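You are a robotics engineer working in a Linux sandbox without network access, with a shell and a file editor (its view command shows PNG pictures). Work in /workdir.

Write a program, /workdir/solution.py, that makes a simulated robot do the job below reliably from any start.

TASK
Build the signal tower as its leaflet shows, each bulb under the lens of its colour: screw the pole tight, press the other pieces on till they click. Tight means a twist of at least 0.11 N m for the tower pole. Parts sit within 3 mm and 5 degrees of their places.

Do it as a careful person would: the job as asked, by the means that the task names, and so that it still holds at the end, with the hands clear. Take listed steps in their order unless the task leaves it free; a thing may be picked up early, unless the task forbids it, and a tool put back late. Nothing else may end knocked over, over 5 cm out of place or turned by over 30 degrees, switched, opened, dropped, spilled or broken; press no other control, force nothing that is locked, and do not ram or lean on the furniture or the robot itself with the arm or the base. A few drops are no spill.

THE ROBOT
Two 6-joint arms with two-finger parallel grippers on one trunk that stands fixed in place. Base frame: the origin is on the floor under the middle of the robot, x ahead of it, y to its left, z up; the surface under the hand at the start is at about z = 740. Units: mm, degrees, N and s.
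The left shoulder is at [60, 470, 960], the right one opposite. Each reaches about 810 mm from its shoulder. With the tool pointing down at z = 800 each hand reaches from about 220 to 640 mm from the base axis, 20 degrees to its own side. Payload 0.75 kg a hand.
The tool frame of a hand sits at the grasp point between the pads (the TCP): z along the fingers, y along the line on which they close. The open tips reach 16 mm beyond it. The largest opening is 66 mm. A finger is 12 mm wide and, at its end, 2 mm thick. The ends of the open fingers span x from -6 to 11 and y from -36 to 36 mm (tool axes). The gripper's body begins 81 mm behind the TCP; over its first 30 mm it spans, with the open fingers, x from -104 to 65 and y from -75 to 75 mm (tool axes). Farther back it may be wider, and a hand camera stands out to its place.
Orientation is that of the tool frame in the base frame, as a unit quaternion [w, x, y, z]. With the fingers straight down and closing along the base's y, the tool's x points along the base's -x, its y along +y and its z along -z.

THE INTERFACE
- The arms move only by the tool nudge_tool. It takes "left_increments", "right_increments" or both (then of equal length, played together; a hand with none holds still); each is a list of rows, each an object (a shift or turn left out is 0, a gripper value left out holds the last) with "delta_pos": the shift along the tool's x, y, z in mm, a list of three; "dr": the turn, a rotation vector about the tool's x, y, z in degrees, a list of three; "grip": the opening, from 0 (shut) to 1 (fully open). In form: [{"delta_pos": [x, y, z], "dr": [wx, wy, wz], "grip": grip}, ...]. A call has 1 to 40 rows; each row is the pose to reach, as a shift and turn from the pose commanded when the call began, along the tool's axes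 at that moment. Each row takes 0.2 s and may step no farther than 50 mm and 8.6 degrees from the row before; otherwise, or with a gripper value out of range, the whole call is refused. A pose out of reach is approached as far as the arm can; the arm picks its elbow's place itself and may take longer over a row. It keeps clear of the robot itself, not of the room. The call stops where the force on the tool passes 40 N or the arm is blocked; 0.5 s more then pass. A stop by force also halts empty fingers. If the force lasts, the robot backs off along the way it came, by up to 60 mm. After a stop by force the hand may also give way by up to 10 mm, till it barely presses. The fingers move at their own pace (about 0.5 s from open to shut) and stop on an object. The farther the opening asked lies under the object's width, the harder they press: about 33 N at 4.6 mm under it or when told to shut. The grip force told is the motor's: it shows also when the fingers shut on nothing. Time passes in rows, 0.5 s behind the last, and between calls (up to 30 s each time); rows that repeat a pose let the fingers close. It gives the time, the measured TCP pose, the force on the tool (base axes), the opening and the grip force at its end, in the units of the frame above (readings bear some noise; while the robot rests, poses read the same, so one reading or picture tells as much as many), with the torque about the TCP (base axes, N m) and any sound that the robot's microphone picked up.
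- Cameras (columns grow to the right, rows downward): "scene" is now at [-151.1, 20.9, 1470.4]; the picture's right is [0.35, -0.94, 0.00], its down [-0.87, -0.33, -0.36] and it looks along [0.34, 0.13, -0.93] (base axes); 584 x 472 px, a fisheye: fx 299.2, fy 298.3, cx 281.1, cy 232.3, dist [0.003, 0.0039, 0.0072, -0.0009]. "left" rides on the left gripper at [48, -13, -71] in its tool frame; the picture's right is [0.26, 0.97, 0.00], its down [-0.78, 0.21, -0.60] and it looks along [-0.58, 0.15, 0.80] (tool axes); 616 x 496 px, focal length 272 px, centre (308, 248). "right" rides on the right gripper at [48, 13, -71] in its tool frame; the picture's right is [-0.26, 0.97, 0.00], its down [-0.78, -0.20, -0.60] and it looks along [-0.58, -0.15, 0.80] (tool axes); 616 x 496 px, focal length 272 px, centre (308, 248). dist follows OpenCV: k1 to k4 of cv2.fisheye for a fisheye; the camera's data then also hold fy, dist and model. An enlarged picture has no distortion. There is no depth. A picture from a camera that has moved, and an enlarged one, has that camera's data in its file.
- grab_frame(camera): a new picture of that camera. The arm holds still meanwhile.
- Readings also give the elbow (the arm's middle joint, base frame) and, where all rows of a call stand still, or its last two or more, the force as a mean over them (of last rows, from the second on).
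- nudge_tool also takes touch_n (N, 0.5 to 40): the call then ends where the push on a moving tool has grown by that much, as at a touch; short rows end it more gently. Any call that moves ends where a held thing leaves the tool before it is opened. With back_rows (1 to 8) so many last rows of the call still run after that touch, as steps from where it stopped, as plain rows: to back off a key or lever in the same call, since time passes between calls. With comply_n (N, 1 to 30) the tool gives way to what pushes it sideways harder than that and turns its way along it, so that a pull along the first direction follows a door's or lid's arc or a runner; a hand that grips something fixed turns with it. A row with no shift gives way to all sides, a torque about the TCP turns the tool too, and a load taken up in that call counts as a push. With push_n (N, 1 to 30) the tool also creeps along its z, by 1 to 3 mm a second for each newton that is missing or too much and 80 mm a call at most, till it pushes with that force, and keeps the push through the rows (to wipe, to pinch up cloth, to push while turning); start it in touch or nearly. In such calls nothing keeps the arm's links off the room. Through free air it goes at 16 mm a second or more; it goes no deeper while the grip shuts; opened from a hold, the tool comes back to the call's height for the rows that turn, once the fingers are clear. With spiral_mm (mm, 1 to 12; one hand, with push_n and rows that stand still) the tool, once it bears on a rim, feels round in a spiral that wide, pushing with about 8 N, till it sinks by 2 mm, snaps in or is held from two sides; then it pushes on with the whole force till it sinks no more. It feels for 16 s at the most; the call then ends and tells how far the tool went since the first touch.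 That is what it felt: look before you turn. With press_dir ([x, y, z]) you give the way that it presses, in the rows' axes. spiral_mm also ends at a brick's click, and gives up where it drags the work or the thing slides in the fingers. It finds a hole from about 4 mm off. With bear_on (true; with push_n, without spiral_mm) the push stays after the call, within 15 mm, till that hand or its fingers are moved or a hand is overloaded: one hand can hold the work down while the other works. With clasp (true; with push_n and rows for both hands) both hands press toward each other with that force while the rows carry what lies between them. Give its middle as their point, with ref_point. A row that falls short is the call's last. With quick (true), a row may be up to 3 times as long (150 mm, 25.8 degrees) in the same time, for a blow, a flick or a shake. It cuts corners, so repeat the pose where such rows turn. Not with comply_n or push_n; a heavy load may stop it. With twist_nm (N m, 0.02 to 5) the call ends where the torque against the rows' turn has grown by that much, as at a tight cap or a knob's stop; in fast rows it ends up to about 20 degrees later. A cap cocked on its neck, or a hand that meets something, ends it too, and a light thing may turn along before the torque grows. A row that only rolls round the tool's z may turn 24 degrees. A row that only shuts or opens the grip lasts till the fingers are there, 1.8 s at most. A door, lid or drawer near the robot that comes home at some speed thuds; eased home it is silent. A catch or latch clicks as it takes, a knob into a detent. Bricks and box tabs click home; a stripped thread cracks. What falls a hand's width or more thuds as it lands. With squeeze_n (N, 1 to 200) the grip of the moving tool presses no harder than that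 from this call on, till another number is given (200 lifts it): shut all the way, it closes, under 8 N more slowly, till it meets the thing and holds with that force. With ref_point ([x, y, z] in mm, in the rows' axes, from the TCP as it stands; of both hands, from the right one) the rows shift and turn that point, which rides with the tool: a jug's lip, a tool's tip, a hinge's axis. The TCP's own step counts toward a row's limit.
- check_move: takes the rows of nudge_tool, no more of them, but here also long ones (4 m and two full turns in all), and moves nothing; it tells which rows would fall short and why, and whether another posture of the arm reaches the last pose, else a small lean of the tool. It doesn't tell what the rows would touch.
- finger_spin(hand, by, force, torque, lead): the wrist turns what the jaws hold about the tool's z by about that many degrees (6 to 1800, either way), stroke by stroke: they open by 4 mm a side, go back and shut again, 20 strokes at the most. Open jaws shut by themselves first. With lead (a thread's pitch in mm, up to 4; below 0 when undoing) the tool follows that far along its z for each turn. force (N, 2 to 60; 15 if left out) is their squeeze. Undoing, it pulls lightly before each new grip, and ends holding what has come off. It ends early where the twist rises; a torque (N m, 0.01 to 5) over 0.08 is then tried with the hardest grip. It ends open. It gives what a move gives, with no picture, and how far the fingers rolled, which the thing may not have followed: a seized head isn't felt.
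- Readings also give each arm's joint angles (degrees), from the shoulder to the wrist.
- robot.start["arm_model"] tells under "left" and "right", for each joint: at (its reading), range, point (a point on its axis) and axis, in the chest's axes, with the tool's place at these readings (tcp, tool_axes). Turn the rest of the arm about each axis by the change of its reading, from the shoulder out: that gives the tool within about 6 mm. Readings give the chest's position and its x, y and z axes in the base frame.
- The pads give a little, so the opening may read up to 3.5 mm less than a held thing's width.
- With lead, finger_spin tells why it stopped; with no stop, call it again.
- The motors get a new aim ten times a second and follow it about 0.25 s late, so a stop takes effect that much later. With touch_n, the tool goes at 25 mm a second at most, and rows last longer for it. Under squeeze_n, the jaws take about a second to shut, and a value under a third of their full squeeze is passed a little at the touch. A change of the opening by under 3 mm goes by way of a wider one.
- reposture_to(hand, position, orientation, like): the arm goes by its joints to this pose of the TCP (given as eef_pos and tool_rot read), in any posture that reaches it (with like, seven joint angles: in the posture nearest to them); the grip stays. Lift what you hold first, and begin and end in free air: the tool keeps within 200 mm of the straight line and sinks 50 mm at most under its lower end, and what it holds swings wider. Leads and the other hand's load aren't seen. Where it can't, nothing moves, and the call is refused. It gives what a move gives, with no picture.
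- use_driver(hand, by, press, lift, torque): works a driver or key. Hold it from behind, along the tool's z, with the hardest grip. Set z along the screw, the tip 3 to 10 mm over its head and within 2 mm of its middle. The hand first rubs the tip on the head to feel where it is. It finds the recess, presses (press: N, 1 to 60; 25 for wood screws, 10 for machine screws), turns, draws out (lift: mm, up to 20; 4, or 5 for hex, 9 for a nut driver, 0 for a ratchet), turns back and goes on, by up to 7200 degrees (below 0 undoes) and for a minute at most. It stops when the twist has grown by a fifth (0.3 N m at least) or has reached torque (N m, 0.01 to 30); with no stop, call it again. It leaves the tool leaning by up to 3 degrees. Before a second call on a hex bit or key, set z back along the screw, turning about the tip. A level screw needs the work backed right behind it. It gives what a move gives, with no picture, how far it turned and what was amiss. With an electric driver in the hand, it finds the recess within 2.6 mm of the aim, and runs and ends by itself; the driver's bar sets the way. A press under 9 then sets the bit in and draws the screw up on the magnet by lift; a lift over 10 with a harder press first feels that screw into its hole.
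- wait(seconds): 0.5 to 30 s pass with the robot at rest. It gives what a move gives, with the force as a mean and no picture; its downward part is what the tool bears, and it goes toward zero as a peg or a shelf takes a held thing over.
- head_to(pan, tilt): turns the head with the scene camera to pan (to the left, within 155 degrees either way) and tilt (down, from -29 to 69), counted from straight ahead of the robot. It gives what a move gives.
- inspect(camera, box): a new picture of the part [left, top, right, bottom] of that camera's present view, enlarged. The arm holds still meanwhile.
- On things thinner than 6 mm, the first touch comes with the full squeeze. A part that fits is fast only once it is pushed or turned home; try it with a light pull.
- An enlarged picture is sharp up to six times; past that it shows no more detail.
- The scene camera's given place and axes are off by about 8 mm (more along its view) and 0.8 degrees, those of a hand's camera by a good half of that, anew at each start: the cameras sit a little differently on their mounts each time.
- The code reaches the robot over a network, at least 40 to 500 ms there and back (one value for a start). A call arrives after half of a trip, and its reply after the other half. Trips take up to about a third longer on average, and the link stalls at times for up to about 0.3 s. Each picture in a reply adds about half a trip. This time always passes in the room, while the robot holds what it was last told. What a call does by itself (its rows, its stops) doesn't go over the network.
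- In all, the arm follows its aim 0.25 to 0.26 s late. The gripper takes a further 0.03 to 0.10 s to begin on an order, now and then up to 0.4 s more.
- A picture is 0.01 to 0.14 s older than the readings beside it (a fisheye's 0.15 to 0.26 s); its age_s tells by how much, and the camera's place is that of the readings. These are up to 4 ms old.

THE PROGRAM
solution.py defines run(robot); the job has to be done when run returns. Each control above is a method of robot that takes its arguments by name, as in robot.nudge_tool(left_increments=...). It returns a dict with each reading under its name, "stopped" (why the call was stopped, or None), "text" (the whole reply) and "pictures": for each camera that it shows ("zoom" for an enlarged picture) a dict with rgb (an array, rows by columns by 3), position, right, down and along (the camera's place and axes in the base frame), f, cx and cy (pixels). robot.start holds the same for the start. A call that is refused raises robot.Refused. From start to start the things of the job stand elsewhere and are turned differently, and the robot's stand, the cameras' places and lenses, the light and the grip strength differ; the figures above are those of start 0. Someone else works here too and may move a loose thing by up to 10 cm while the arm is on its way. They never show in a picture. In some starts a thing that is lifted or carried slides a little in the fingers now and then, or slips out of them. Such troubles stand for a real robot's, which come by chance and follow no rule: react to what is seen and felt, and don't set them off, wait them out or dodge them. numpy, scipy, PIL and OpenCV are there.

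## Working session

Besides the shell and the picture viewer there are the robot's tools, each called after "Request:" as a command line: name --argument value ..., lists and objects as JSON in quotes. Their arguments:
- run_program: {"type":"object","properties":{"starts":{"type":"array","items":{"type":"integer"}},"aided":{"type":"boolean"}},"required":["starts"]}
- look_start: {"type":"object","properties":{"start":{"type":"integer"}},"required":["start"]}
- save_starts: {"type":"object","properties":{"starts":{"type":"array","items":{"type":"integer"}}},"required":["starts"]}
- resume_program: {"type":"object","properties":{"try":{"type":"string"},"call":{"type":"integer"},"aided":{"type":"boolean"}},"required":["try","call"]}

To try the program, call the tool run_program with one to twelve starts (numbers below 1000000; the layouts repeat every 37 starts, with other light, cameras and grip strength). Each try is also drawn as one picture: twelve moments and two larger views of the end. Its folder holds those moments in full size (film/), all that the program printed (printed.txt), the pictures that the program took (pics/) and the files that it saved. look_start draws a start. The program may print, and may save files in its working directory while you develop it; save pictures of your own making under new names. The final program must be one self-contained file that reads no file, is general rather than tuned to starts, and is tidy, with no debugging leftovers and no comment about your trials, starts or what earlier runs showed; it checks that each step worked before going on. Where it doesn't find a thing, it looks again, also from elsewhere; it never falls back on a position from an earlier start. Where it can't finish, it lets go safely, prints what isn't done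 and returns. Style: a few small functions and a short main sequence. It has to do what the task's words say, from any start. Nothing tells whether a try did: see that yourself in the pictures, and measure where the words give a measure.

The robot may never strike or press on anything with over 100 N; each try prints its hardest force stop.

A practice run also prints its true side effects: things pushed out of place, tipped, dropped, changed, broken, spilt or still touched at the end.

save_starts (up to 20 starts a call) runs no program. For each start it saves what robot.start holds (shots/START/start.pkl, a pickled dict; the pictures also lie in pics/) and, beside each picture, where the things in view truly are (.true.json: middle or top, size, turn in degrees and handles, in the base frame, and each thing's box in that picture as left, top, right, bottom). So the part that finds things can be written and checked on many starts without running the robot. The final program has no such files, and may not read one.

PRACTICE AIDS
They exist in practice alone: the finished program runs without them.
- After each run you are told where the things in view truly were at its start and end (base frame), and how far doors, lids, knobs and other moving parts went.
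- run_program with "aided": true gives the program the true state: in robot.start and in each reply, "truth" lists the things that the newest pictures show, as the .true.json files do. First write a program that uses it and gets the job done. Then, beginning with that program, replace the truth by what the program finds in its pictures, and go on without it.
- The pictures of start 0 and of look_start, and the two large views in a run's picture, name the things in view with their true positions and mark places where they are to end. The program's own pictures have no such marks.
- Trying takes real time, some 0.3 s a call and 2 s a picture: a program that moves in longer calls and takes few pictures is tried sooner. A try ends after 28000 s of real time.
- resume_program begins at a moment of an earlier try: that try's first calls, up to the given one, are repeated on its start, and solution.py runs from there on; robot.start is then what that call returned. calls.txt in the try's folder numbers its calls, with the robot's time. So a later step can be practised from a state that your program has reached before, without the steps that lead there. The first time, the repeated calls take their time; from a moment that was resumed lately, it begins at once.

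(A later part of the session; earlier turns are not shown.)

```bash
cd /workdir; for s in 0 7 2 4 5 1 3; do echo "=== start $s"; grep -E " X |!!|PRINT|MOUNT" runs/026_start$s/log.txt | cut -c1-190; done
```

```text
=== start 0
#27 t50 c14 MOUNT  collar
#59 t105 c25 MOUNT  pole
#130 t255 c34    !! stopped in row 10 (right hand): the torque grew by the amount asked; the commanded pose is now the measured one ['stopped in row 10 (right hand): the torque grew by the a
#142 t270 c37 MOUNT  housing
#171 t321 c46 X before drop foot(385 -16 740 t0) housing(386 -17 816 t4)
#174 t324 c46 X dropped foot(385 -16 740 t0) housing(385 -16 815 t0)
#177 t329 c46    !! None ['heard: snap']
#178 t329 c46 X squeeze 2 foot(385 -16 740 t0) housing(385 -16 814 t0)
#183 t336 c47 MOUNT  green bulb
#210 t384 c55 X before drop foot(385 -16 740 t0) housing(385 -16 814 t0) green bulb(385 -16 857 t3)
#213 t387 c55 X dropped foot(385 -16 740 t0) housing(385 -16 814 t0) green bulb(385 -16 857 t0)
#215 t391 c55    !! None ['heard: snap']
#216 t391 c55 X squeeze 2 foot(385 -16 740 t0) housing(385 -16 814 t0) green bulb(385 -16 856 t0)
#221 t397 c56 MOUNT  green lens
#252 t453 c67 X before drop foot(385 -16 740 t0) housing(385 -16 814 t0) green lens(386 -16 854 t0)
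#255 t456 c67 X dropped foot(385 -16 740 t0) housing(385 -16 814 t0) green lens(385 -16 851 t0)
#258 t461 c67    !! None ['heard: snap']
#259 t461 c67 X squeeze 2 foot(385 -16 740 t0) housing(385 -16 814 t0) green lens(385 -16 850 t0)
#264 t468 c68 MOUNT  amber bulb
#295 t516 c78 X before drop foot(385 -16 740 t0) housing(385 -16 814 t0) amber bulb(386 -16 898 t2)
#298 t520 c78 X dropped foot(385 -16 740 t0) housing(385 -16 814 t0) amber bulb(385 -16 898 t0)
#299 t522 c78    !! None ['heard: snap']
#301 t523 c78 X squeeze 2 foot(385 -16 740 t0) housing(385 -16 814 t0) amber bulb(385 -16 896 t0)
#302 t525 c78    !! None ['heard: pop']
#306 t531 c79 MOUNT  amber lens
#333 t580 c90 X before drop foot(385 -16 740 t0) housing(385 -16 814 t0) amber lens(384 -15 894 t0)
#336 t583 c90 X dropped foot(385 -16 740 t0) housing(385 -16 814 t0) amber lens(385 -16 891 t0)
#339 t588 c90    !! None ['heard: snap']
#340 t588 c90 X squeeze 2 foot(385 -16 740 t0) housing(385 -16 813 t1) amber lens(383 -16 890 t1)
#345 t595 c92 MOUNT  red bulb
#370 t642 c103 X before drop foot(385 -16 740 t0) housing(385 -16 814 t0) red bulb(385 -16 939 t2)
#373 t645 c103 X dropped foot(385 -16 740 t0) housing(385 -16 814 t0) red bulb(385 -16 937 t0)
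#375 t649 c103    !! None ['heard: snap']
#376 t649 c103 X squeeze 2 foot(385 -16 740 t0) housing(385 -16 814 t0) red bulb(384 -15 936 t0)
#381 t657 c105 MOUNT  red lens
#409 t712 c118 X before drop foot(385 -16 740 t0) housing(385 -16 814 t0) red lens(384 -15 932 t0)
#412 t715 c118 X dropped foot(385 -16 740 t0) housing(385 -16 814 t0) red lens(384 -16 931 t0)
#415 t720 c118    !! None ['heard: snap']
#416 t720 c118 X squeeze 2 foot(385 -16 740 t0) housing(384 -16 814 t1) red lens(383 -17 930 t1)
#421 t728 c120 MOUNT  buzzer
#447 t771 c130 X before drop foot(385 -16 740 t0) housing(385 -16 815 t0) buzzer(384 -15 975 t0)
#450 t774 c130 X dropped foot(385 -16 740 t0) housing(385 -16 815 t0) buzzer(384 -16 973 t0)
#453 t779 c130    !! None ['heard: snap']
#454 t779 c130 X squeeze 2 foot(385 -16 740 t0) housing(385 -16 813 t1) buzzer(383 -17 970 t1)
#459 t787 c132 MOUNT  cover
#485 t838 c144 X before drop foot(385 -16 740 t0) housing(385 -16 815 t0) cover(386 -16 998 t2)
#488 t841 c144 X dropped foot(385 -16 740 t0) housing(385 -16 815 t0) cover(385 -16 999 t0)
#491 t846 c144    !! None ['heard: snap']
#492 t846 c144 X squeeze 2 foot(385 -16 740 t0) housing(385 -16 814 t1) cover(384 -13 996 t1)
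#497 t855 c147 PRINT The signal tower is built.
=== start 7
#27 t58 c13 MOUNT  collar
#54 t110 c22 MOUNT  pole
#122 t270 c31    !! stopped in row 11 (right hand): the torque grew by the amount asked; the commanded pose is now the measured one ['stopped in row 11 (right hand): the torque grew by the a
#216 t432 c51 MOUNT  housing
#243 t489 c59 X before drop foot(286 28 740 t0) housing(286 29 818 t0)
#246 t493 c59 X dropped foot(286 28 740 t0) housing(286 28 815 t0)
#251 t500 c59 X squeeze 2 foot(286 28 740 t0) housing(286 29 815 t0)
#257 t509 c60 X squeeze 4 foot(286 28 740 t0) housing(286 29 815 t0)
#263 t519 c60    !! stopped in row 3 (left hand): the held thing left the tool; the commanded pose is now the measured one ['stopped in row 3 (left hand): the held thing left the tool; the c
#263 t519 c60 PRINT Trouble: the left arm was stopped: stopped in row 3 (left hand): the held thing left the tool; the commanded pose is now the measured one
#266 t524 c61 PRINT Not mounted: housing, green bulb, green lens, amber bulb, amber lens, red bulb, red lens, buzzer, cover
=== start 2
#27 t48 c15 MOUNT  collar
#61 t105 c25 MOUNT  pole
#74 t123 c28 PRINT Trouble: the pole is not in the fingers as it should be
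#77 t126 c29 PRINT Not mounted: pole, housing, green bulb, green lens, amber bulb, amber lens, red bulb, red lens, buzzer, cover
=== start 4
#27 t51 c17 MOUNT  collar
#62 t110 c29 MOUNT  pole
#77 t134 c35 PRINT Trouble: the pole is not in the fingers as it should be
#80 t140 c36 PRINT Not mounted: pole, housing, green bulb, green lens, amber bulb, amber lens, red bulb, red lens, buzzer, cover
=== start 5
#52 t101 c23 MOUNT  collar
#82 t159 c33 MOUNT  pole
#158 t340 c44    !! stopped in row 12 (right hand): the torque grew by the amount asked; the commanded pose is now the measured one ['stopped in row 12 (right hand): the torque grew by the a
#170 t357 c48 MOUNT  housing
#194 t411 c56    !! None ['heard: snap']
#198 t417 c57 MOUNT  green bulb
#227 t475 c66    !! None ['heard: snap']
#231 t482 c68 MOUNT  green lens
#255 t535 c78    !! None ['heard: snap']
#256 t537 c78 X side [ 0.9  0.5 -2. ] read [315.9  25.1 882. ] lag [ 4.3  6.2 -7.4] F [-6.4  2.9  4.1] T [-0.51, -0.05, -0.08] []
#257 t537 c78 X side foot(318 26 740 t0) housing(318 26 814 t0) green lens(318 26 850 t0)
#258 t539 c78 X side [ 1.7  1.  -2. ] read [316.5  25.6 882.1] lag [ 9.3  8.9 -7.5] F [-5.9 -0.8  6. ] T [-0.4, 0.11, -0.06] []
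#259 t539 c78 X side foot(319 26 740 t0) housing(319 27 814 t0) green lens(319 27 850 t0)
#260 t541 c78    !! None ['heard: pop']
#260 t541 c78 X side [ 2.6  1.5 -2. ] read [317.9  26.1 881.9] lag [13.5 11.6 -7.3] F [-4.1 -8.4  8.1] T [-0.01, 0.64, -0.06] ['pop']
#261 t541 c78 X side foot(319 26 740 t0) housing(320 27 814 t1) green lens(320 27 850 t1)
#262 t544 c78 X back [-0.6 -0.3 -2. ] read [315.5  24.9 881.7] lag [-4.8  1.1 -7.2] F [ 3.2 -0.7  7.3] T [-0.01, -0.01, 0.05] []
#263 t546 c78 X back [-0. -0. -2.] read [315.4  24.9 881.6] lag [-0.8  3.3 -7.1] F [ 1.5 -3.5  8.8] T [0.19, 0.13, -0.03] []
#264 t546 c79 X back foot(319 26 740 t0) housing(318 26 814 t0) green lens(318 26 850 t0)
#265 t546 c79 X lifted 0 foot(319 26 740 t0) housing(318 26 814 t0) green lens(318 26 850 t0)
#266 t548 c79 X again [0. 0. 0.] read [315.5  24.9 881.7] lag [ 0.   1.7 -4. ] F [-1.6  2.   5.9] T [0.12, -0.05, -0.01] []
#267 t550 c79 X again [-0. -0. -4.] read [315.4  24.9 881.6] lag [ -1.7   4.9 -10.2] F [-1.2  1.5  7.9] T [-0.16, -0.22, -0.02] []
#268 t552 c79 X again [-0. -0. -9.] read [315.   25.7 881.6] lag [ -3.6   8.  -17.9] F [-0.4  0.2  9.7] T [-0.47, -0.19, 0.02] []
#269 t554 c79 X again [ -0.  -0. -16.] read [314.9  25.8 881.4] lag [ -6.7  13.4 -28.5] F [ 1.9 -4.6 19.1] T [-0.28, -0.26, -0.04] []
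#270 t556 c79 X again [ -0.  -0. -24.] read [314.5  26.6 881.1] lag [-10.   18.8 -40.5] F [  6.7 -12.7  29. ] T [-0.32, -0.28, -0.02] []
#271 t556 c79 X after again foot(319 26 740 t0) housing(318 27 812 t3) green lens(317 29 848 t3)
#272 t560 c79 X lift [0. 0. 2.] read [314.5  26.4 881.8] lag [ 1.9 -1.3 -1.1] F [-6.7  9.1  1.1] T [0.0, -0.08, 0.0] []
#273 t561 c79 X lift [0.  0.  4.4] read [314.9  26.1 881.8] lag [ 2.6 -2.9  2.6] F [-5.3  9.3 -1.3] T [-0.05, 0.05, 0.08] []
#274 t563 c79 X lift [0.  0.  6.8] read [316.1  24.5 882. ] lag [ 2.5 -3.2  6.1] F [-3.4  6.2  0.2] T [0.15, 0.03, -0.03] []
#275 t564 c79 X lift [0.  0.  9.1] read [317.   23.6 883. ] lag [ 2.8 -4.2  8.9] F [ 0.4 -0.4  0.2] T [0.42, 0.31, 0.02] []
#276 t566 c79 X lift [ 0.   0.  11.1] read [317.1  23.6 883.1] lag [ 3.6 -5.8 12. ] F [-2.3  6.8 -3.4] T [0.19, 0.2, 0.01] []
#277 t567 c79 X lift [ 0.   0.  13.1] read [318.1  22.7 884.2] lag [ 3.6 -6.5 14.1] F [-4.7  9.6 -5.4] T [0.23, 0.0, 0.01] []
#278 t569 c79 X lift [ 0.   0.  15.1] read [319.2  20.9 885.4] lag [ 3.4 -6.3 16.2] F [-0.8  4.1 -3.6] T [0.5, 0.23, -0.01] []
#279 t569 c79 X lifted 4 foot(319 26 739 t2) housing(322 23 817 t2) green lens(322 22 853 t2)
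#280 t572 c79 X again [0. 0. 0.] read [316.9  23.3 883.4] lag [-1.4  3.3 -5.7] F [ 2.5 -5.4  3.4] T [-0.02, 0.0, 0.0] []
#281 t574 c79 X again [-0. -0. -4.] read [315.7  24.8 882. ] lag [ -2.    5.  -10.7] F [ 0.1 -3.1  5.9] T [-0.39, -0.2, 0.02] []
#282 t575 c79 X again [-0. -0. -9.] read [315.   25.5 880.9] lag [ -3.6   8.2 -17.3] F [-0.5  0.   8.7] T [-0.5, -0.22, 0.01] []
#283 t577 c79 X again [ -0.  -0. -16.] read [315.1  25.6 880.6] lag [ -6.9  13.6 -27.7] F [  5.8 -10.2  18.8] T [-0.3, -0.25, -0.03] []
#284 t577 c79 X after again foot(319 26 740 t0) housing(318 27 813 t1) green lens(318 28 849 t1)
#285 t581 c79 X lift [0. 0. 2.] read [315.   25.6 881.2] lag [ 1.4 -0.5 -0.5] F [-1.8  3.6  1.9] T [0.03, -0.05, -0.03] []
#286 t582 c79 X lift [0.  0.  5.8] read [315.4  25.1 881.3] lag [ 2.8 -3.   5.4] F [ 0.1 -1.4  1. ] T [0.48, 0.19, -0.03] []
#287 t584 c79 X lift [0.  0.  9.6] read [315.6  24.9 881.8] lag [ 4.4 -5.9 10.8] F [-5.4  9.5 -3.5] T [-0.08, 0.0, 0.05] []
#288 t586 c79 X lift [ 0.   0.  13.2] read [317.5  23.  883.6] lag [ 4.1 -6.8 14.6] F [-3.7  9.6 -6.5] T [0.2, 0.16, 0.04] []
#289 t587 c79 X lift [ 0.   0.  16.1] read [319.3  21.2 885.9] lag [ 3.8 -7.3 17.2] F [-3.4  8.  -5.1] T [0.37, 0.24, 0.05] []
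#290 t589 c79 X lift [ 0.   0.  18.1] read [320.4  20.7 886.8] lag [ 3.6 -8.4 19.8] F [-1.1  3.7 -5.4] T [0.49, 0.13, 0.0] []
#291 t590 c79 X lift [ 0.   0.  20.1] read [321.9  19.  887.9] lag [ 3.2 -8.4 22.2] F [-0.4  2.5 -5.7] T [0.43, 0.3, 0.01] []
#292 t590 c79 X lifted 7 foot(320 25 739 t5) housing(325 20 821 t1) green lens(325 20 857 t0)
#293 t594 c79 X again [0. 0. 0.] read [317.1  24.1 882.3] lag [-1.6  2.5 -4.6] F [ 4.4 -6.7  3.7] T [-0.15, -0.04, 0.01] []
#294 t596 c79 X again [-0. -0. -4.] read [315.9  25.5 881.3] lag [-2.3  4.3 -9.9] F [ 1.6 -2.9  3.6] T [-0.47, -0.22, -0.01] []
#295 t597 c79 X again [-0. -0. -9.] read [315.5  25.9 880.8] lag [ -4.2   7.8 -17.1] F [ 2.2 -3.6  9.6] T [-0.51, -0.21, 0.02] []
#296 t599 c79 X again [ -0.  -0. -16.] read [314.7  27.  880.4] lag [ -6.6  12.2 -27.5] F [ 2.5 -2.8 16.4] T [-0.47, -0.31, 0.06] []
#297 t599 c79 X after again foot(320 26 740 t0) housing(319 27 812 t4) green lens(317 29 848 t4)
#298 t603 c79 X lift [0. 0. 2.] read [314.8  27.  881.3] lag [ 1.6 -1.9 -0.6] F [-7.2 12.1  0.1] T [-0.06, -0.01, 0.03] []
#299 t605 c79 X lift [0. 0. 7.] read [316.3  24.8 882.2] lag [ 2.4 -3.6  6.2] F [-1.6  4.   0. ] T [0.45, 0.36, 0.06] []
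#300 t606 c79 X lift [ 0.   0.  11.6] read [317.7  23.8 883.8] lag [ 3.2 -6.3 12. ] F [-2.9  6.3 -2.2] T [0.52, 0.21, -0.03] []
#301 t608 c79 X lift [ 0.   0.  15.6] read [319.7  21.5 885.2] lag [ 3.1 -7.2 17.1] F [-0.1  3.5 -3.9] T [0.56, 0.18, -0.04] []
#302 t610 c79 X lift [ 0.   0.  19.1] read [321.3  19.4 888. ] lag [ 3.2 -8.  20.2] F [-2.6  7.9 -6. ] T [0.39, 0.06, 0.01] []
#303 t611 c79 X lift [ 0.   0.  21.4] read [323.4  17.9 890. ] lag [ 2.3 -8.4 22.4] F [-3.1  7.4 -6.6] T [0.38, 0.07, -0.01] []
#304 t613 c79 X lift [ 0.   0.  23.4] read [325.   16.3 892. ] lag [ 1.8 -8.5 24.2] F [-1.7  4.7 -6.1] T [0.59, 0.1, -0.01] []
#305 t613 c79 X lifted 10 foot(324 23 738 t7) housing(328 16 824 t1) green lens(328 17 860 t1)
#306 t617 c79 X again [0. 0. 0.] read [320.   23.3 885.1] lag [-4.5  3.3 -7.4] F [ 4.  -5.5  3.6] T [-0.28, -0.22, -0.03] []
#307 t619 c79 X again [-0. -0. -4.] read [318.8  25.  882.3] lag [ -5.2   4.8 -11. ] F [ 3.5 -2.5  4.3] T [-0.27, -0.32, -0.03] []
#308 t621 c79 X again [-0. -0. -9.] read [317.8  26.6 880.6] lag [ -6.5   7.1 -17.1] F [ 2.2 -2.7  8.5] T [-0.46, -0.41, 0.0] []
#309 t623 c79 X again [ -0.  -0. -16.] read [317.9  27.2 880.5] lag [ -9.8  11.9 -27.6] F [  9.3 -13.9  19.4] T [-0.07, -0.13, 0.0] []
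#310 t623 c80 X after again foot(323 25 740 t0) housing(322 27 811 t5) green lens(320 29 847 t5)
#311 t626 c80 X lift [0. 0. 2.] read [317.9  26.9 880.9] lag [-1.4 -1.8 -0.2] F [ 3.2 -0.7  6.1] T [0.55, 0.19, -0.06] []
#312 t628 c80 X lift [0.  0.  8.4] read [317.8  26.8 881.4] lag [ 1.6 -6.7  9.2] F [-6.6 13.2 -4.7] T [0.08, -0.14, -0.02] []
#313 t630 c80 X lift [ 0.   0.  14.5] read [320.4  23.1 883.6] lag [ 1.9 -7.8 16.5] F [-0.1  5.  -2.2] T [0.57, 0.15, -0.05] []
#314 t632 c80 X lift [ 0.   0.  19.8] read [322.6  19.8 887.4] lag [ 2.3 -9.  21.8] F [-1.8  6.9 -7.7] T [0.35, 0.16, 0.03] []
#315 t633 c80 X lift [ 0.   0.  23.5] read [324.8  16.9 891.1] lag [ 2.  -9.2 24.9] F [-1.2  6.8 -8.2] T [0.32, 0.11, -0.05] []
#316 t635 c80 X lift [ 0.   0.  25.8] read [327.3  13.4 894.6] lag [ 0.7 -7.6 26.1] F [ 1.3  2.  -8.5] T [0.05, -0.18, -0.04] []
#317 t635 c80 X lifted 13 foot(328 21 737 t9) housing(332 13 826 t3) green lens(330 14 862 t3)
#318 t639 c80 X again [0. 0. 0.] read [321.7  24.9 885.1] lag [-6.2  1.7 -7.4] F [ 4.5 -3.7  2.6] T [-0.24, -0.49, -0.02] []
#319 t641 c80 X again [-0. -0. -4.] read [320.8  26.9 883.1] lag [ -7.2   2.9 -11.8] F [ 6.4 -4.3  5.4] T [-0.23, -0.25, 0.03] []
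#320 t643 c80 X again [-0. -0. -9.] read [320.   28.1 881.5] lag [ -8.7   5.6 -18. ] F [ 8.9 -9.  12.9] T [0.11, -0.12, -0.03] []
#321 t645 c80 X again [ -0.  -0. -16.] read [319.   29.7 880.6] lag [-11.    9.5 -27.8] F [ 5.8 -4.7 15.8] T [-0.29, -0.28, 0.0] []
#322 t645 c80 X after again foot(327 24 740 t1) housing(325 27 810 t9) green lens(321 32 846 t9)
#323 t648 c80 X lift [0. 0. 2.] read [319.6  28.6 881.1] lag [-3.1 -3.5 -0.4] F [2.  0.3 1.4] T [0.46, 0.09, 0.0] []
#324 t650 c80    !! None ['heard: pop']
#324 t650 c80 X lift [0.  0.  9.9] read [320.2  24.3 884.7] lag [-0.  -5.4  8.2] F [-2.3  5.8 -1.7] T [0.3, 0.1, -0.02] ['pop']
#325 t652 c80 X lift [ 0.   0.  16.3] read [323.4  19.4 889.3] lag [-0.2 -5.7 14.2] F [-2.7  7.1 -5.7] T [-0.09, -0.13, 0.02] []
#326 t654 c80 X lift [ 0.   0.  20.9] read [325.   16.5 892.5] lag [ 0.6 -6.6 19.4] F [ 0.6  1.6 -4.6] T [0.23, -0.02, -0.08] []
#327 t656 c80 X lift [ 0.   0.  24.2] read [324.9  12.2 897.9] lag [ 2.4 -5.2 20.3] F [ 1.5  0.4 -5.3] T [0.32, 0.05, -0.04] []
#328 t656 c80 X lifted 17 foot(327 23 740 t0) housing(327 22 814 t3) green lens(327 14 861 t12)
#329 t660 c80    !! None ['heard: snap']
#329 t660 c80 X again [0. 0. 0.] read [317.2  22.9 887.3] lag [-1.7  3.7 -9.6] F [ 0.6 -1.3  7.3] T [0.12, 0.03, 0.02] ['snap']
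#330 t660 c80 X after again foot(327 23 740 t0) housing(327 24 814 t0) green lens(319 25 853 t8)
#333 t663 c81 PRINT Trouble: the green lens and the tower are not seen as they should be
#357 t765 c130 MOUNT  green lens
#357 t765 c130 PRINT Trouble: the green lens is nowhere to be seen
#377 t846 c174 MOUNT  green lens
#377 t846 c174 PRINT Trouble: the green lens is nowhere to be seen
< truncated lines 167-178 >
...64 t526 c119 X side [-0.8  0.6 -2. ] read [416.   39.6 883.6] lag [-10.8   2.9  -9.4] F [-0.4 -6.1  4.1] T [0.14, -0.14, -0.02] []
#265 t526 c119 X side foot(417 43 740 t0) housing(417 43 814 t0) green bulb(417 43 856 t0)
#266 t528 c119    !! None ['heard: pop']
#266 t528 c119 X side [-1.6  1.1 -2. ] read [414.6  40.3 883.5] lag [-17.1   7.6  -9.3] F [ -2.7 -14.6   4.3] T [0.19, -0.38, -0.02] ['pop']
#267 t528 c119 X side foot(417 43 740 t0) housing(416 43 813 t1) green bulb(416 43 856 t1)
#268 t531 c119 X back [ 0.6 -0.4 -2. ] read [416.1  39.6 883.1] lag [ 2.2 -6.2 -8.9] F [-4.  -1.9  6.6] T [0.19, -0.19, -0.02] []
#269 t533 c119 X back [-0. -0. -2.] read [416.   39.8 883. ] lag [-3.1 -2.6 -8.8] F [10.2 14.1 12.9] T [-0.35, 0.12, 0.0] []
#270 t533 c119 X back foot(417 43 740 t0) housing(417 43 814 t0) green bulb(417 43 856 t1)
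#280 t547 c119    !! None ['heard: snap']
#281 t547 c120 X lifted 0 foot(417 43 740 t0) housing(418 43 814 t0) green bulb(418 43 856 t0)
#282 t548 c120 X again [0. 0. 0.] read [418.2  40.9 845.7] lag [-0.9 -2.8 -4. ] F [0.  1.4 5.3] T [-0.2, -0.32, -0.07] []
#283 t550 c120 X again [-0. -0. -4.] read [418.2  40.9 845.6] lag [ -3.1  -6.  -12.4] F [4.3 4.4 9.9] T [-0.2, -0.12, -0.04] []
#284 t552 c120 X again [-0. -0. -9.] read [418.   40.8 845.6] lag [ -5.8  -9.9 -23. ] F [-0.7  1.7  9.4] T [0.27, -0.43, -0.08] []
#285 t554 c120 X again [ -0.  -0. -16.] read [417.9  40.7 845.5] lag [ -9.6 -15.4 -37.6] F [ 5.7  9.3 18.1] T [0.07, -0.25, -0.07] []
#286 t556 c120 X again [ -0.  -0. -24.] read [417.2  39.7 845.8] lag [-13.4 -20.8 -54.8] F [ 6.6  8.3 24.9] T [0.08, -0.02, 0.09] []
#287 t556 c120 X after again foot(417 42 740 t1) housing(417 41 814 t1) green bulb(417 41 857 t1)
#288 t560 c120 X lift [0. 0. 2.] read [417.8  40.6 845.4] lag [ 0.7 -0.9  0.5] F [-7.8 -9.7  1. ] T [0.1, -0.34, -0.02] []
#289 t562 c120 X lift [0.  0.  4.5] read [417.7  40.6 845.4] lag [2.2 1.2 5.9] F [-13.2 -18.5  -2. ] T [0.17, -0.27, -0.07] []
#290 t563 c120 X lift [0. 0. 7.] read [417.8  41.3 845.5] lag [ 3.5  2.5 11.1] F [-1.4 -0.6  3.2] T [-0.63, 0.08, -0.13] []
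#291 t565 c120 X lift [0.  0.  9.5] read [418.2  42.4 846.1] lag [ 4.5  3.4 15.8] F [-1.2 -2.3  0. ] T [-0.58, 0.17, -0.07] []
#292 t566 c120 X lift [ 0.   0.  11.8] read [419.   43.3 847.3] lag [ 5.   4.3 19.5] F [-6.5 -9.2 -7.6] T [-0.21, 0.08, 0.01] []
#293 t568 c120 X lift [ 0.   0.  13.8] read [420.5  45.2 848.1] lag [ 4.7  4.1 23.2] F [-1.6 -2.7 -7.9] T [-0.1, 0.1, -0.02] []
#294 t569 c120 X lift [ 0.   0.  15.8] read [420.9  45.6 848.3] lag [ 5.5  5.4 27.6] F [-3.2 -4.7 -9.7] T [-0.13, 0.13, 0.01] []
#295 t571 c120 X lift [ 0.   0.  17.8] read [422.5  47.5 849.3] lag [ 5.1  5.1 31.1] F [ 3.3  4.  -9.5] T [-0.08, 0.23, -0.02] []
#296 t571 c120 X lifted 4 foot(423 51 743 t1) housing(422 50 817 t1) green bulb(422 49 860 t1)
#297 t574 c120 X again [0. 0. 0.] read [419.9  44.1 845.7] lag [-2.6 -6.  -4. ] F [4.4 6.8 2.3] T [0.45, -0.4, 0.03] []
#298 t576 c120 X again [-0. -0. -4.] read [419.8  43.9 845.7] lag [ -4.8  -9.  -12.6] F [6.3 8.2 7.2] T [0.58, -0.3, 0.03] []
#299 t578 c120 X again [-0. -0. -9.] read [419.6  42.8 846.1] lag [ -7.4 -12.  -23.8] F [4.  5.2 9.7] T [0.57, -0.38, -0.02] []
#300 t580 c120 X again [ -0.  -0. -16.] read [419.4  41.7 846.5] lag [-11.2 -16.5 -39.1] F [ 4.2  5.5 16.5] T [0.55, -0.43, -0.07] []
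#301 t580 c120 X after again foot(420 46 740 t2) housing(419 43 814 t2) green bulb(419 43 857 t2)
#302 t583 c120 X lift [0. 0. 2.] read [419.2  41.5 846.7] lag [-0.7 -1.8 -0.7] F [-5.7 -7.6  0.9] T [0.14, -0.06, -0.09] []
#303 t585 c120 X lift [0.  0.  5.2] read [419.5  42.1 846.1] lag [0.8 0.2 6.7] F [4.8 7.1 1.5] T [-0.41, 0.18, -0.02] []
#304 t586 c120 X lift [0.  0.  8.6] read [419.2  42.1 846.1] lag [ 3.1  3.  14.1] F [-14.9 -18.7  -7.4] T [0.21, -0.2, -0.02] []
#305 t588 c120 X lift [ 0.   0.  12.1] read [421.3  45.1 847.3] lag [ 2.9  2.8 20.2] F [ 2.4  5.  -6.5] T [-0.27, 0.22, 0.0] []
#306 t590 c120 X lift [ 0.  0. 15.] read [421.5  45.4 847.2] lag [ 4.5  5.  27.2] F [-3.6 -3.  -9.3] T [-0.13, 0.15, 0.03] []
#307 t591 c120 X lift [ 0.  0. 18.] read [421.9  45.7 848.5] lag [ 5.9  7.2 32.5] F [ -8.8 -13.4 -10.5] T [-0.24, 0.28, -0.03] []
#308 t592 c120 X lift [ 0.   0.  20.5] read [423.7  48.4 852.1] lag [ 5.5  6.5 34.4] F [ -6.   -8.  -11.6] T [-0.27, 0.16, 0.02] []
#309 t592 c120 X lifted 7 foot(425 54 744 t3) housing(423 51 819 t3) green bulb(423 49 862 t3)
#310 t596 c120 X again [0. 0. 0.] read [421.8  44.8 846.8] lag [-4.5 -6.7 -5.1] F [10.5 14.7  4.2] T [0.3, -0.27, -0.08] []
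#311 t598 c120 X again [-0. -0. -4.] read [421.5  43.7 846.9] lag [ -6.5  -8.9 -13.9] F [13.2 18.6  8.6] T [0.19, -0.05, -0.02] []
#312 t600 c120 X again [-0. -0. -9.] read [421.2  41.6 847.1] lag [ -9.1 -10.8 -24.9] F [14.1 16.8 13.2] T [0.27, 0.08, -0.11] []
#313 t602 c120 X again [ -0.  -0. -16.] read [421.4  40.4 847.1] lag [-13.3 -15.2 -39.7] F [12.4 14.8 19.9] T [0.37, 0.18, -0.11] []
#314 t602 c120 X after again foot(423 47 739 t3) housing(421 42 814 t3) green bulb(420 41 857 t3)
#315 t606 c120 X lift [0. 0. 2.] read [421.6  40.1 847. ] lag [-3.1 -0.4 -1. ] F [-2.7 -3.3  1.8] T [0.06, 0.12, -0.07] []
#316 t607 c120    !! None ['heard: pop']
#316 t607 c120 X lift [0.  0.  6.3] read [422.   41.4 847.6] lag [-1.1  1.8  7.5] F [-6.3 -9.  -1.2] T [-0.02, -0.12, 0.03] ['pop']
#317 t609 c120 X lift [ 0.   0.  10.3] read [423.   43.5 849.9] lag [ 0.3  2.9 14. ] F [-2.5 -4.8 -3.3] T [0.02, -0.02, -0.03] []
#318 t610 c120 X lift [ 0.   0.  13.4] read [423.2  44.  850.4] lag [ 1.9  5.  20.5] F [ -6.7 -13.2  -4.6] T [-0.02, 0.08, -0.01] []
#319 t612 c120 X lift [ 0.   0.  16.4] read [424.4  46.5 854.4] lag [ 2.4  4.9 23. ] F [ -9.7 -14.2  -5.4] T [0.05, -0.02, 0.02] []
#320 t613 c120 X lift [ 0.   0.  18.4] read [424.9  47.9 856.3] lag [ 3.1  5.1 26. ] F [-5.  -8.8 -5.9] T [-0.06, 0.02, -0.01] []
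#321 t613 c120 X lifted 10 foot(424 48 739 t3) housing(425 50 822 t5) green bulb(423 48 866 t5)
#322 t617 c120 X again [0. 0. 0.] read [422.   41.9 847.5] lag [-4.7 -3.8 -5.8] F [6.5 8.  3.5] T [0.26, -0.27, 0.0] []
#323 t619 c120    !! None ['heard: snap']
#323 t619 c120 X again [-0. -0. -4.] read [421.9  40.2 847. ] lag [ -6.9  -5.3 -13.9] F [-2.1 -4.9  6.9] T [0.33, -0.18, -0.04] ['snap']
#324 t619 c120 X after again foot(423 46 739 t3) housing(422 42 814 t3) green bulb(421 41 857 t3)
#328 t625 c122 MOUNT  green lens
#355 t679 c132    !! None ['heard: snap']
#359 t686 c133 MOUNT  amber bulb
#382 t725 c141    !! None ['heard: pop']
#383 t726 c141    !! None ['heard: snap']
#387 t732 c143 MOUNT  amber lens
#425 t813 c158    !! None ['heard: snap']
#429 t818 c159 MOUNT  red bulb
#455 t870 c170    !! None ['heard: snap']
#459 t877 c172 MOUNT  red lens
#493 t951 c186    !! None ['heard: snap']
#497 t957 c188 MOUNT  buzzer
#521 t1004 c199    !! None ['heard: snap']
#525 t1011 c200 MOUNT  cover
#550 t1058 c208    !! None ['heard: snap']
#554 t1065 c210 PRINT The signal tower is built.
=== start 3
#53 t107 c24 MOUNT  collar
#83 t163 c34 MOUNT  pole
#176 t344 c47    !! stopped in row 10 (right hand): the torque grew by the amount asked; the commanded pose is now the measured one ['stopped in row 10 (right hand): the torque grew by the a
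#188 t358 c51 MOUNT  housing
#212 t396 c58    !! None ['heard: snap']
#216 t402 c60 MOUNT  green bulb
#241 t455 c70    !! None ['heard: snap']
#242 t457 c70 X side [ 0.9  0.5 -2. ] read [322.3 -12.5 878.8] lag [  7.1   6.8 -11.9] F [-2.7 -3.3 10.5] T [0.07, -0.01, 0.02] []
#243 t457 c70 X side foot(322 -10 740 t0) housing(322 -10 814 t0) green bulb(323 -10 856 t2)
#244 t458 c70 X side [ 1.8  1.  -2. ] read [322.7 -12.4 878.7] lag [ 13.2  10.3 -11.8] F [-7.3  0.7  7.5] T [-0.1, 0.06, -0.03] []
#245 t458 c70 X side foot(322 -10 740 t0) housing(323 -10 814 t0) green bulb(323 -10 856 t2)
#246 t460 c70    !! None ['heard: pop']
#246 t460 c70 X side [ 2.6  1.4 -2. ] read [324.7 -11.6 878.5] lag [ 17.6  13.  -11.6] F [-8.4 -2.4  8.8] T [0.04, 0.5, 0.0] ['pop']
#247 t460 c70 X side foot(322 -10 740 t0) housing(324 -10 813 t2) green bulb(325 -9 856 t2)
#248 t462 c70 X back [-0.6 -0.3 -2. ] read [322.5 -12.8 878.4] lag [ -4.    1.  -11.5] F [-1.3  5.   6.4] T [-0.17, -0.07, 0.03] []
#249 t464 c70 X back [-0. -0. -2.] read [322.5 -12.8 878.4] lag [  0.5   3.6 -11.5] F [-1.4  1.6  8.3] T [0.17, 0.14, 0.04] []
#250 t464 c70 X back foot(322 -10 740 t0) housing(323 -10 813 t1) green bulb(323 -10 856 t1)
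#257 t473 c70    !! None ['heard: snap']
#258 t473 c70 X lifted 0 foot(322 -10 740 t0) housing(322 -10 814 t0) green bulb(322 -10 856 t0)
#259 t475 c70 X again [0. 0. 0.] read [321.  -12.8 841.8] lag [ 0.   0.8 -8.2] F [ 1.4 -1.8  9.2] T [0.17, 0.38, 0.05] []
#260 t476 c70 X again [-0. -0. -4.] read [321.  -12.8 841.8] lag [ -1.8   4.3 -14.8] F [-0.3  2.7 11. ] T [-0.27, 0.06, -0.1] []
#261 t478 c70 X again [-0. -0. -9.] read [320.9 -12.6 841.8] lag [ -3.9   8.4 -23.2] F [-0.7  1.4 10.6] T [-0.56, -0.02, -0.01] []
#262 t480 c70 X again [ -0.  -0. -16.] read [320.8 -12.6 841.8] lag [ -7.   14.4 -34.8] F [ 1.4 -1.3 17.8] T [-0.54, 0.34, -0.07] []
#263 t481 c70 X again [ -0.  -0. -24.] read [320.8 -12.3 841.9] lag [-10.6  21.  -48.2] F [ 0.7  0.8 22.2] T [-0.79, 0.2, 0.0] []
#264 t481 c70 X after again foot(322 -10 740 t0) housing(322 -10 814 t0) green bulb(322 -10 856 t0)
#265 t485 c70 X lift [0. 0. 2.] read [321.1 -12.6 841.8] lag [ 0.8 -1.1 -4.8] F [-3.   6.2  5.3] T [0.21, 0.17, 0.07] []
#266 t487 c70 X lift [0.  0.  4.4] read [321.2 -12.9 841.8] lag [ 1.8 -2.8 -0.9] F [-4.7  7.2  6. ] T [0.14, 0.2, 0.09] []
#267 t488 c70 X lift [0.  0.  6.8] read [321.2 -13.  841.9] lag [ 2.9 -4.8  3. ] F [-8.6 17.4 -0.3] T [-0.09, -0.13, 0.0] []
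#268 t490 c70 X lift [0.  0.  9.2] read [321.4 -13.7 842.3] lag [ 3.7 -6.1  6.6] F [-6.2 11.7 -0.4] T [0.15, 0.1, 0.07] []
#269 t491 c70 X lift [ 0.   0.  11.4] read [322.2 -15.7 842.6] lag [ 3.9 -6.  10. ] F [-3.7  5.9 -7.1] T [0.28, 0.08, -0.01] []
#270 t492 c70 X lift [ 0.   0.  13.4] read [322.4 -16.  842.7] lag [ 4.7 -7.7 13.7] F [-7.4 13.1 -8.5] T [0.03, -0.07, -0.04] []
#271 t494 c70 X lift [ 0.   0.  15.5] read [323.5 -17.6 843.5] lag [ 4.5 -7.8 16.3] F [-3.6  7.1 -9.6] T [-0.03, 0.01, 0.04] []
#272 t495 c70 X lift [ 0.   0.  17.5] read [324.5 -19.2 844.1] lag [ 4.5 -8.1 19.5] F [-1.1  0.8 -9.3] T [0.4, 0.09, 0.03] []
#273 t497 c70 X lift [ 0.   0.  19.5] read [324.8 -19.7 844.6] lag [ 5.2 -9.5 22.7] F [ -5.3   9.2 -11.2] T [0.21, -0.03, 0.01] []
#274 t498 c70 X lift [ 0.   0.  21.5] read [325.2 -21.9 846.6] lag [ 5.7 -9.2 24.3] F [ -3.3   4.9 -11.8] T [0.26, 0.03, -0.01] []
#275 t498 c70 X lifted 4 foot(328 -21 743 t1) housing(327 -19 818 t1) green bulb(326 -19 861 t1)
#276 t501 c70 X again [0. 0. 0.] read [324.1 -15.9 841.8] lag [-3.1  3.9 -8.2] F [  6.5 -10.9   7.9] T [0.06, 0.43, 0.04] []
#277 t503 c70 X again [-0. -0. -4.] read [324.  -15.8 841.8] lag [ -4.8   7.3 -15. ] F [ 5.4 -8.5  7.9] T [-0.24, 0.13, 0.02] []
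#278 t504 c70 X again [-0. -0. -9.] read [323.9 -15.6 841.9] lag [ -7.   11.5 -23.5] F [ 5.8 -8.1 10.9] T [-0.72, 0.24, -0.09] []
#279 t506 c70 X again [ -0.  -0. -16.] read [323.4 -15.2 841.9] lag [ -9.7  17.2 -35.4] F [ 11.3 -18.6  18.8] T [-0.06, 0.18, 0.15] []
#280 t506 c70 X after again foot(325 -13 740 t0) housing(325 -13 814 t0) green bulb(325 -13 856 t0)
#281 t509 c70 X lift [0. 0. 2.] read [323.4 -15.3 841.8] lag [-1.5  1.6 -4.8] F [ 5.3 -8.5  3.6] T [0.33, 0.32, 0.09] []
#282 t511 c70 X lift [0.  0.  5.6] read [323.2 -15.4 841.8] lag [ 0.4 -1.4  1.3] F [ 0.3 -0.1 -2.3] T [-0.26, -0.11, 0.02] []
#283 t512 c70 X lift [0.  0.  9.2] read [323.2 -15.5 841.8] lag [ 2.  -4.5  7.4] F [-3.   5.9 -6.2] T [-0.23, -0.1, -0.03] []
#284 t513 c70 X lift [ 0.   0.  12.8] read [323.6 -15.8 841.6] lag [ 3.3 -7.3 13.7] F [-2.   5.4 -6.7] T [0.28, 0.07, 0.0] []
#285 t515 c71 X lift [ 0.   0.  16.5] read [324.6 -16.6 842.1] lag [ 4.  -9.7 19.4] F [-3.7  7.4 -9.5] T [0.14, 0.1, -0.02] []
#286 t516 c71 X lift [ 0.  0. 20.] read [326.1 -18.7 843.7] lag [  4.1 -10.8  24. ] F [ -3.2   6.8 -11.5] T [0.27, 0.15, -0.01] []
#287 t518 c71 X lift [ 0.   0.  22.8] read [328.  -22.8 848.1] lag [ 3.6 -9.4 25. ] F [ -4.8   9.3 -12.3] T [-0.01, 0.02, -0.01] []
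#288 t518 c71 X lifted 7 foot(331 -22 744 t2) housing(330 -20 820 t2) green bulb(329 -19 863 t2)
#289 t521 c71 X again [0. 0. 0.] read [324.3 -16.9 841.9] lag [-3.3  4.9 -8.3] F [  6.6 -10.8   4.3] T [-0.15, 0.17, 0.08] []
#290 t523 c71 X again [-0. -0. -4.] read [324.3 -16.7 841.9] lag [ -5.1   8.3 -15.1] F [  7.  -11.9   6.7] T [-0.32, 0.12, 0.12] []
#291 t524 c71 X again [-0. -0. -9.] read [323.9 -15.9 842.6] lag [ -7.   11.9 -24.3] F [ 5.6 -9.3  9.4] T [-0.65, -0.19, 0.06] []
#292 t526 c71 X again [ -0.  -0. -16.] read [323.8 -15.6 842.7] lag [-10.1  17.6 -36.2] F [ 6.3 -7.6 15.5] T [-0.79, 0.02, 0.11] []
#293 t526 c71 X after again foot(326 -14 740 t1) housing(325 -13 814 t1) green bulb(325 -12 857 t1)
#294 t529 c71 X lift [0. 0. 2.] read [323.6 -15.4 842.6] lag [-1.7  1.7 -5.6] F [0.  2.  0.5] T [-0.28, 0.12, 0.07] []
#295 t531 c71 X lift [0.  0.  6.5] read [323.6 -15.9 842.4] lag [ 0.4 -1.7  2.2] F [ 2.8 -4.7 -0.1] T [0.29, 0.29, 0.1] []
#296 t532 c71 X lift [ 0.  0. 11.] read [323.8 -16.1 842.3] lag [ 2.3 -5.5 10.1] F [ 0.   0.  -4.2] T [0.38, 0.33, 0.04] []
#297 t534 c71    !! None ['heard: pop']
#297 t534 c71 X lift [ 0.   0.  15.6] read [324.6 -17.7 843.8] lag [ 3.6 -7.9 16.4] F [-2.8  6.  -4.2] T [0.3, 0.08, -0.02] ['pop']
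#298 t536 c71 X lift [ 0.   0.  19.6] read [325.2 -21.2 847.9] lag [ 4.8 -8.  19.4] F [-4.1  5.7 -5.4] T [0.37, 0.14, 0.0] []
#299 t537 c71 X lift [ 0.  0. 22.] read [325.4 -24.2 849.3] lag [ 5.7 -7.1 22.8] F [ 0.  -3.  -4.6] T [0.4, 0.26, 0.06] []
#300 t538 c71 X lift [ 0.  0. 24.] read [326.2 -25.8 850.8] lag [ 5.8 -7.6 25.4] F [ 0.1 -3.4 -6. ] T [0.4, 0.26, 0.03] []
#301 t538 c71 X lifted 10 foot(326 -18 738 t6) housing(328 -23 822 t3) green bulb(327 -22 865 t3)
#302 t542 c71 X again [0. 0. 0.] read [323.4 -17.8 844.9] lag [ -2.4   5.8 -11.3] F [ 3.2 -9.5  4.6] T [-0.1, -0.1, -0.01] []
#303 t544 c71 X again [-0. -0. -4.] read [323.1 -16.3 843.5] lag [ -3.9   7.9 -16.7] F [  6.4 -11.5   7.5] T [0.01, 0.12, 0.03] []
#304 t545 c71    !! None ['heard: snap']
#304 t545 c71 X again [-0. -0. -9.] read [323.  -15.4 842.8] lag [ -6.1  11.3 -24.5] F [ 3.3 -4.4 11.6] T [-0.49, 0.0, 0.04] ['snap']
#305 t545 c71 X after again foot(325 -15 739 t1) housing(324 -13 814 t2) green bulb(324 -12 857 t2)
#309 t551 c72 MOUNT  green lens
#336 t597 c82    !! None ['heard: snap, pop']
#340 t602 c84 MOUNT  amber bulb
#364 t640 c91    !! None ['heard: snap']
#368 t646 c93 MOUNT  amber lens
#396 t700 c104    !! None ['heard: snap']
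#400 t706 c105 MOUNT  red bulb
#425 t755 c116    !! None ['heard: snap']
#429 t761 c118 MOUNT  red lens
#453 t812 c131    !! None ['heard: snap']
#457 t819 c133 MOUNT  buzzer
#479 t856 c141    !! None ['heard: snap']
#483 t863 c144 MOUNT  cover
#508 t915 c157    !! None ['heard: snap']
#512 t922 c160 PRINT The signal tower is built.
```

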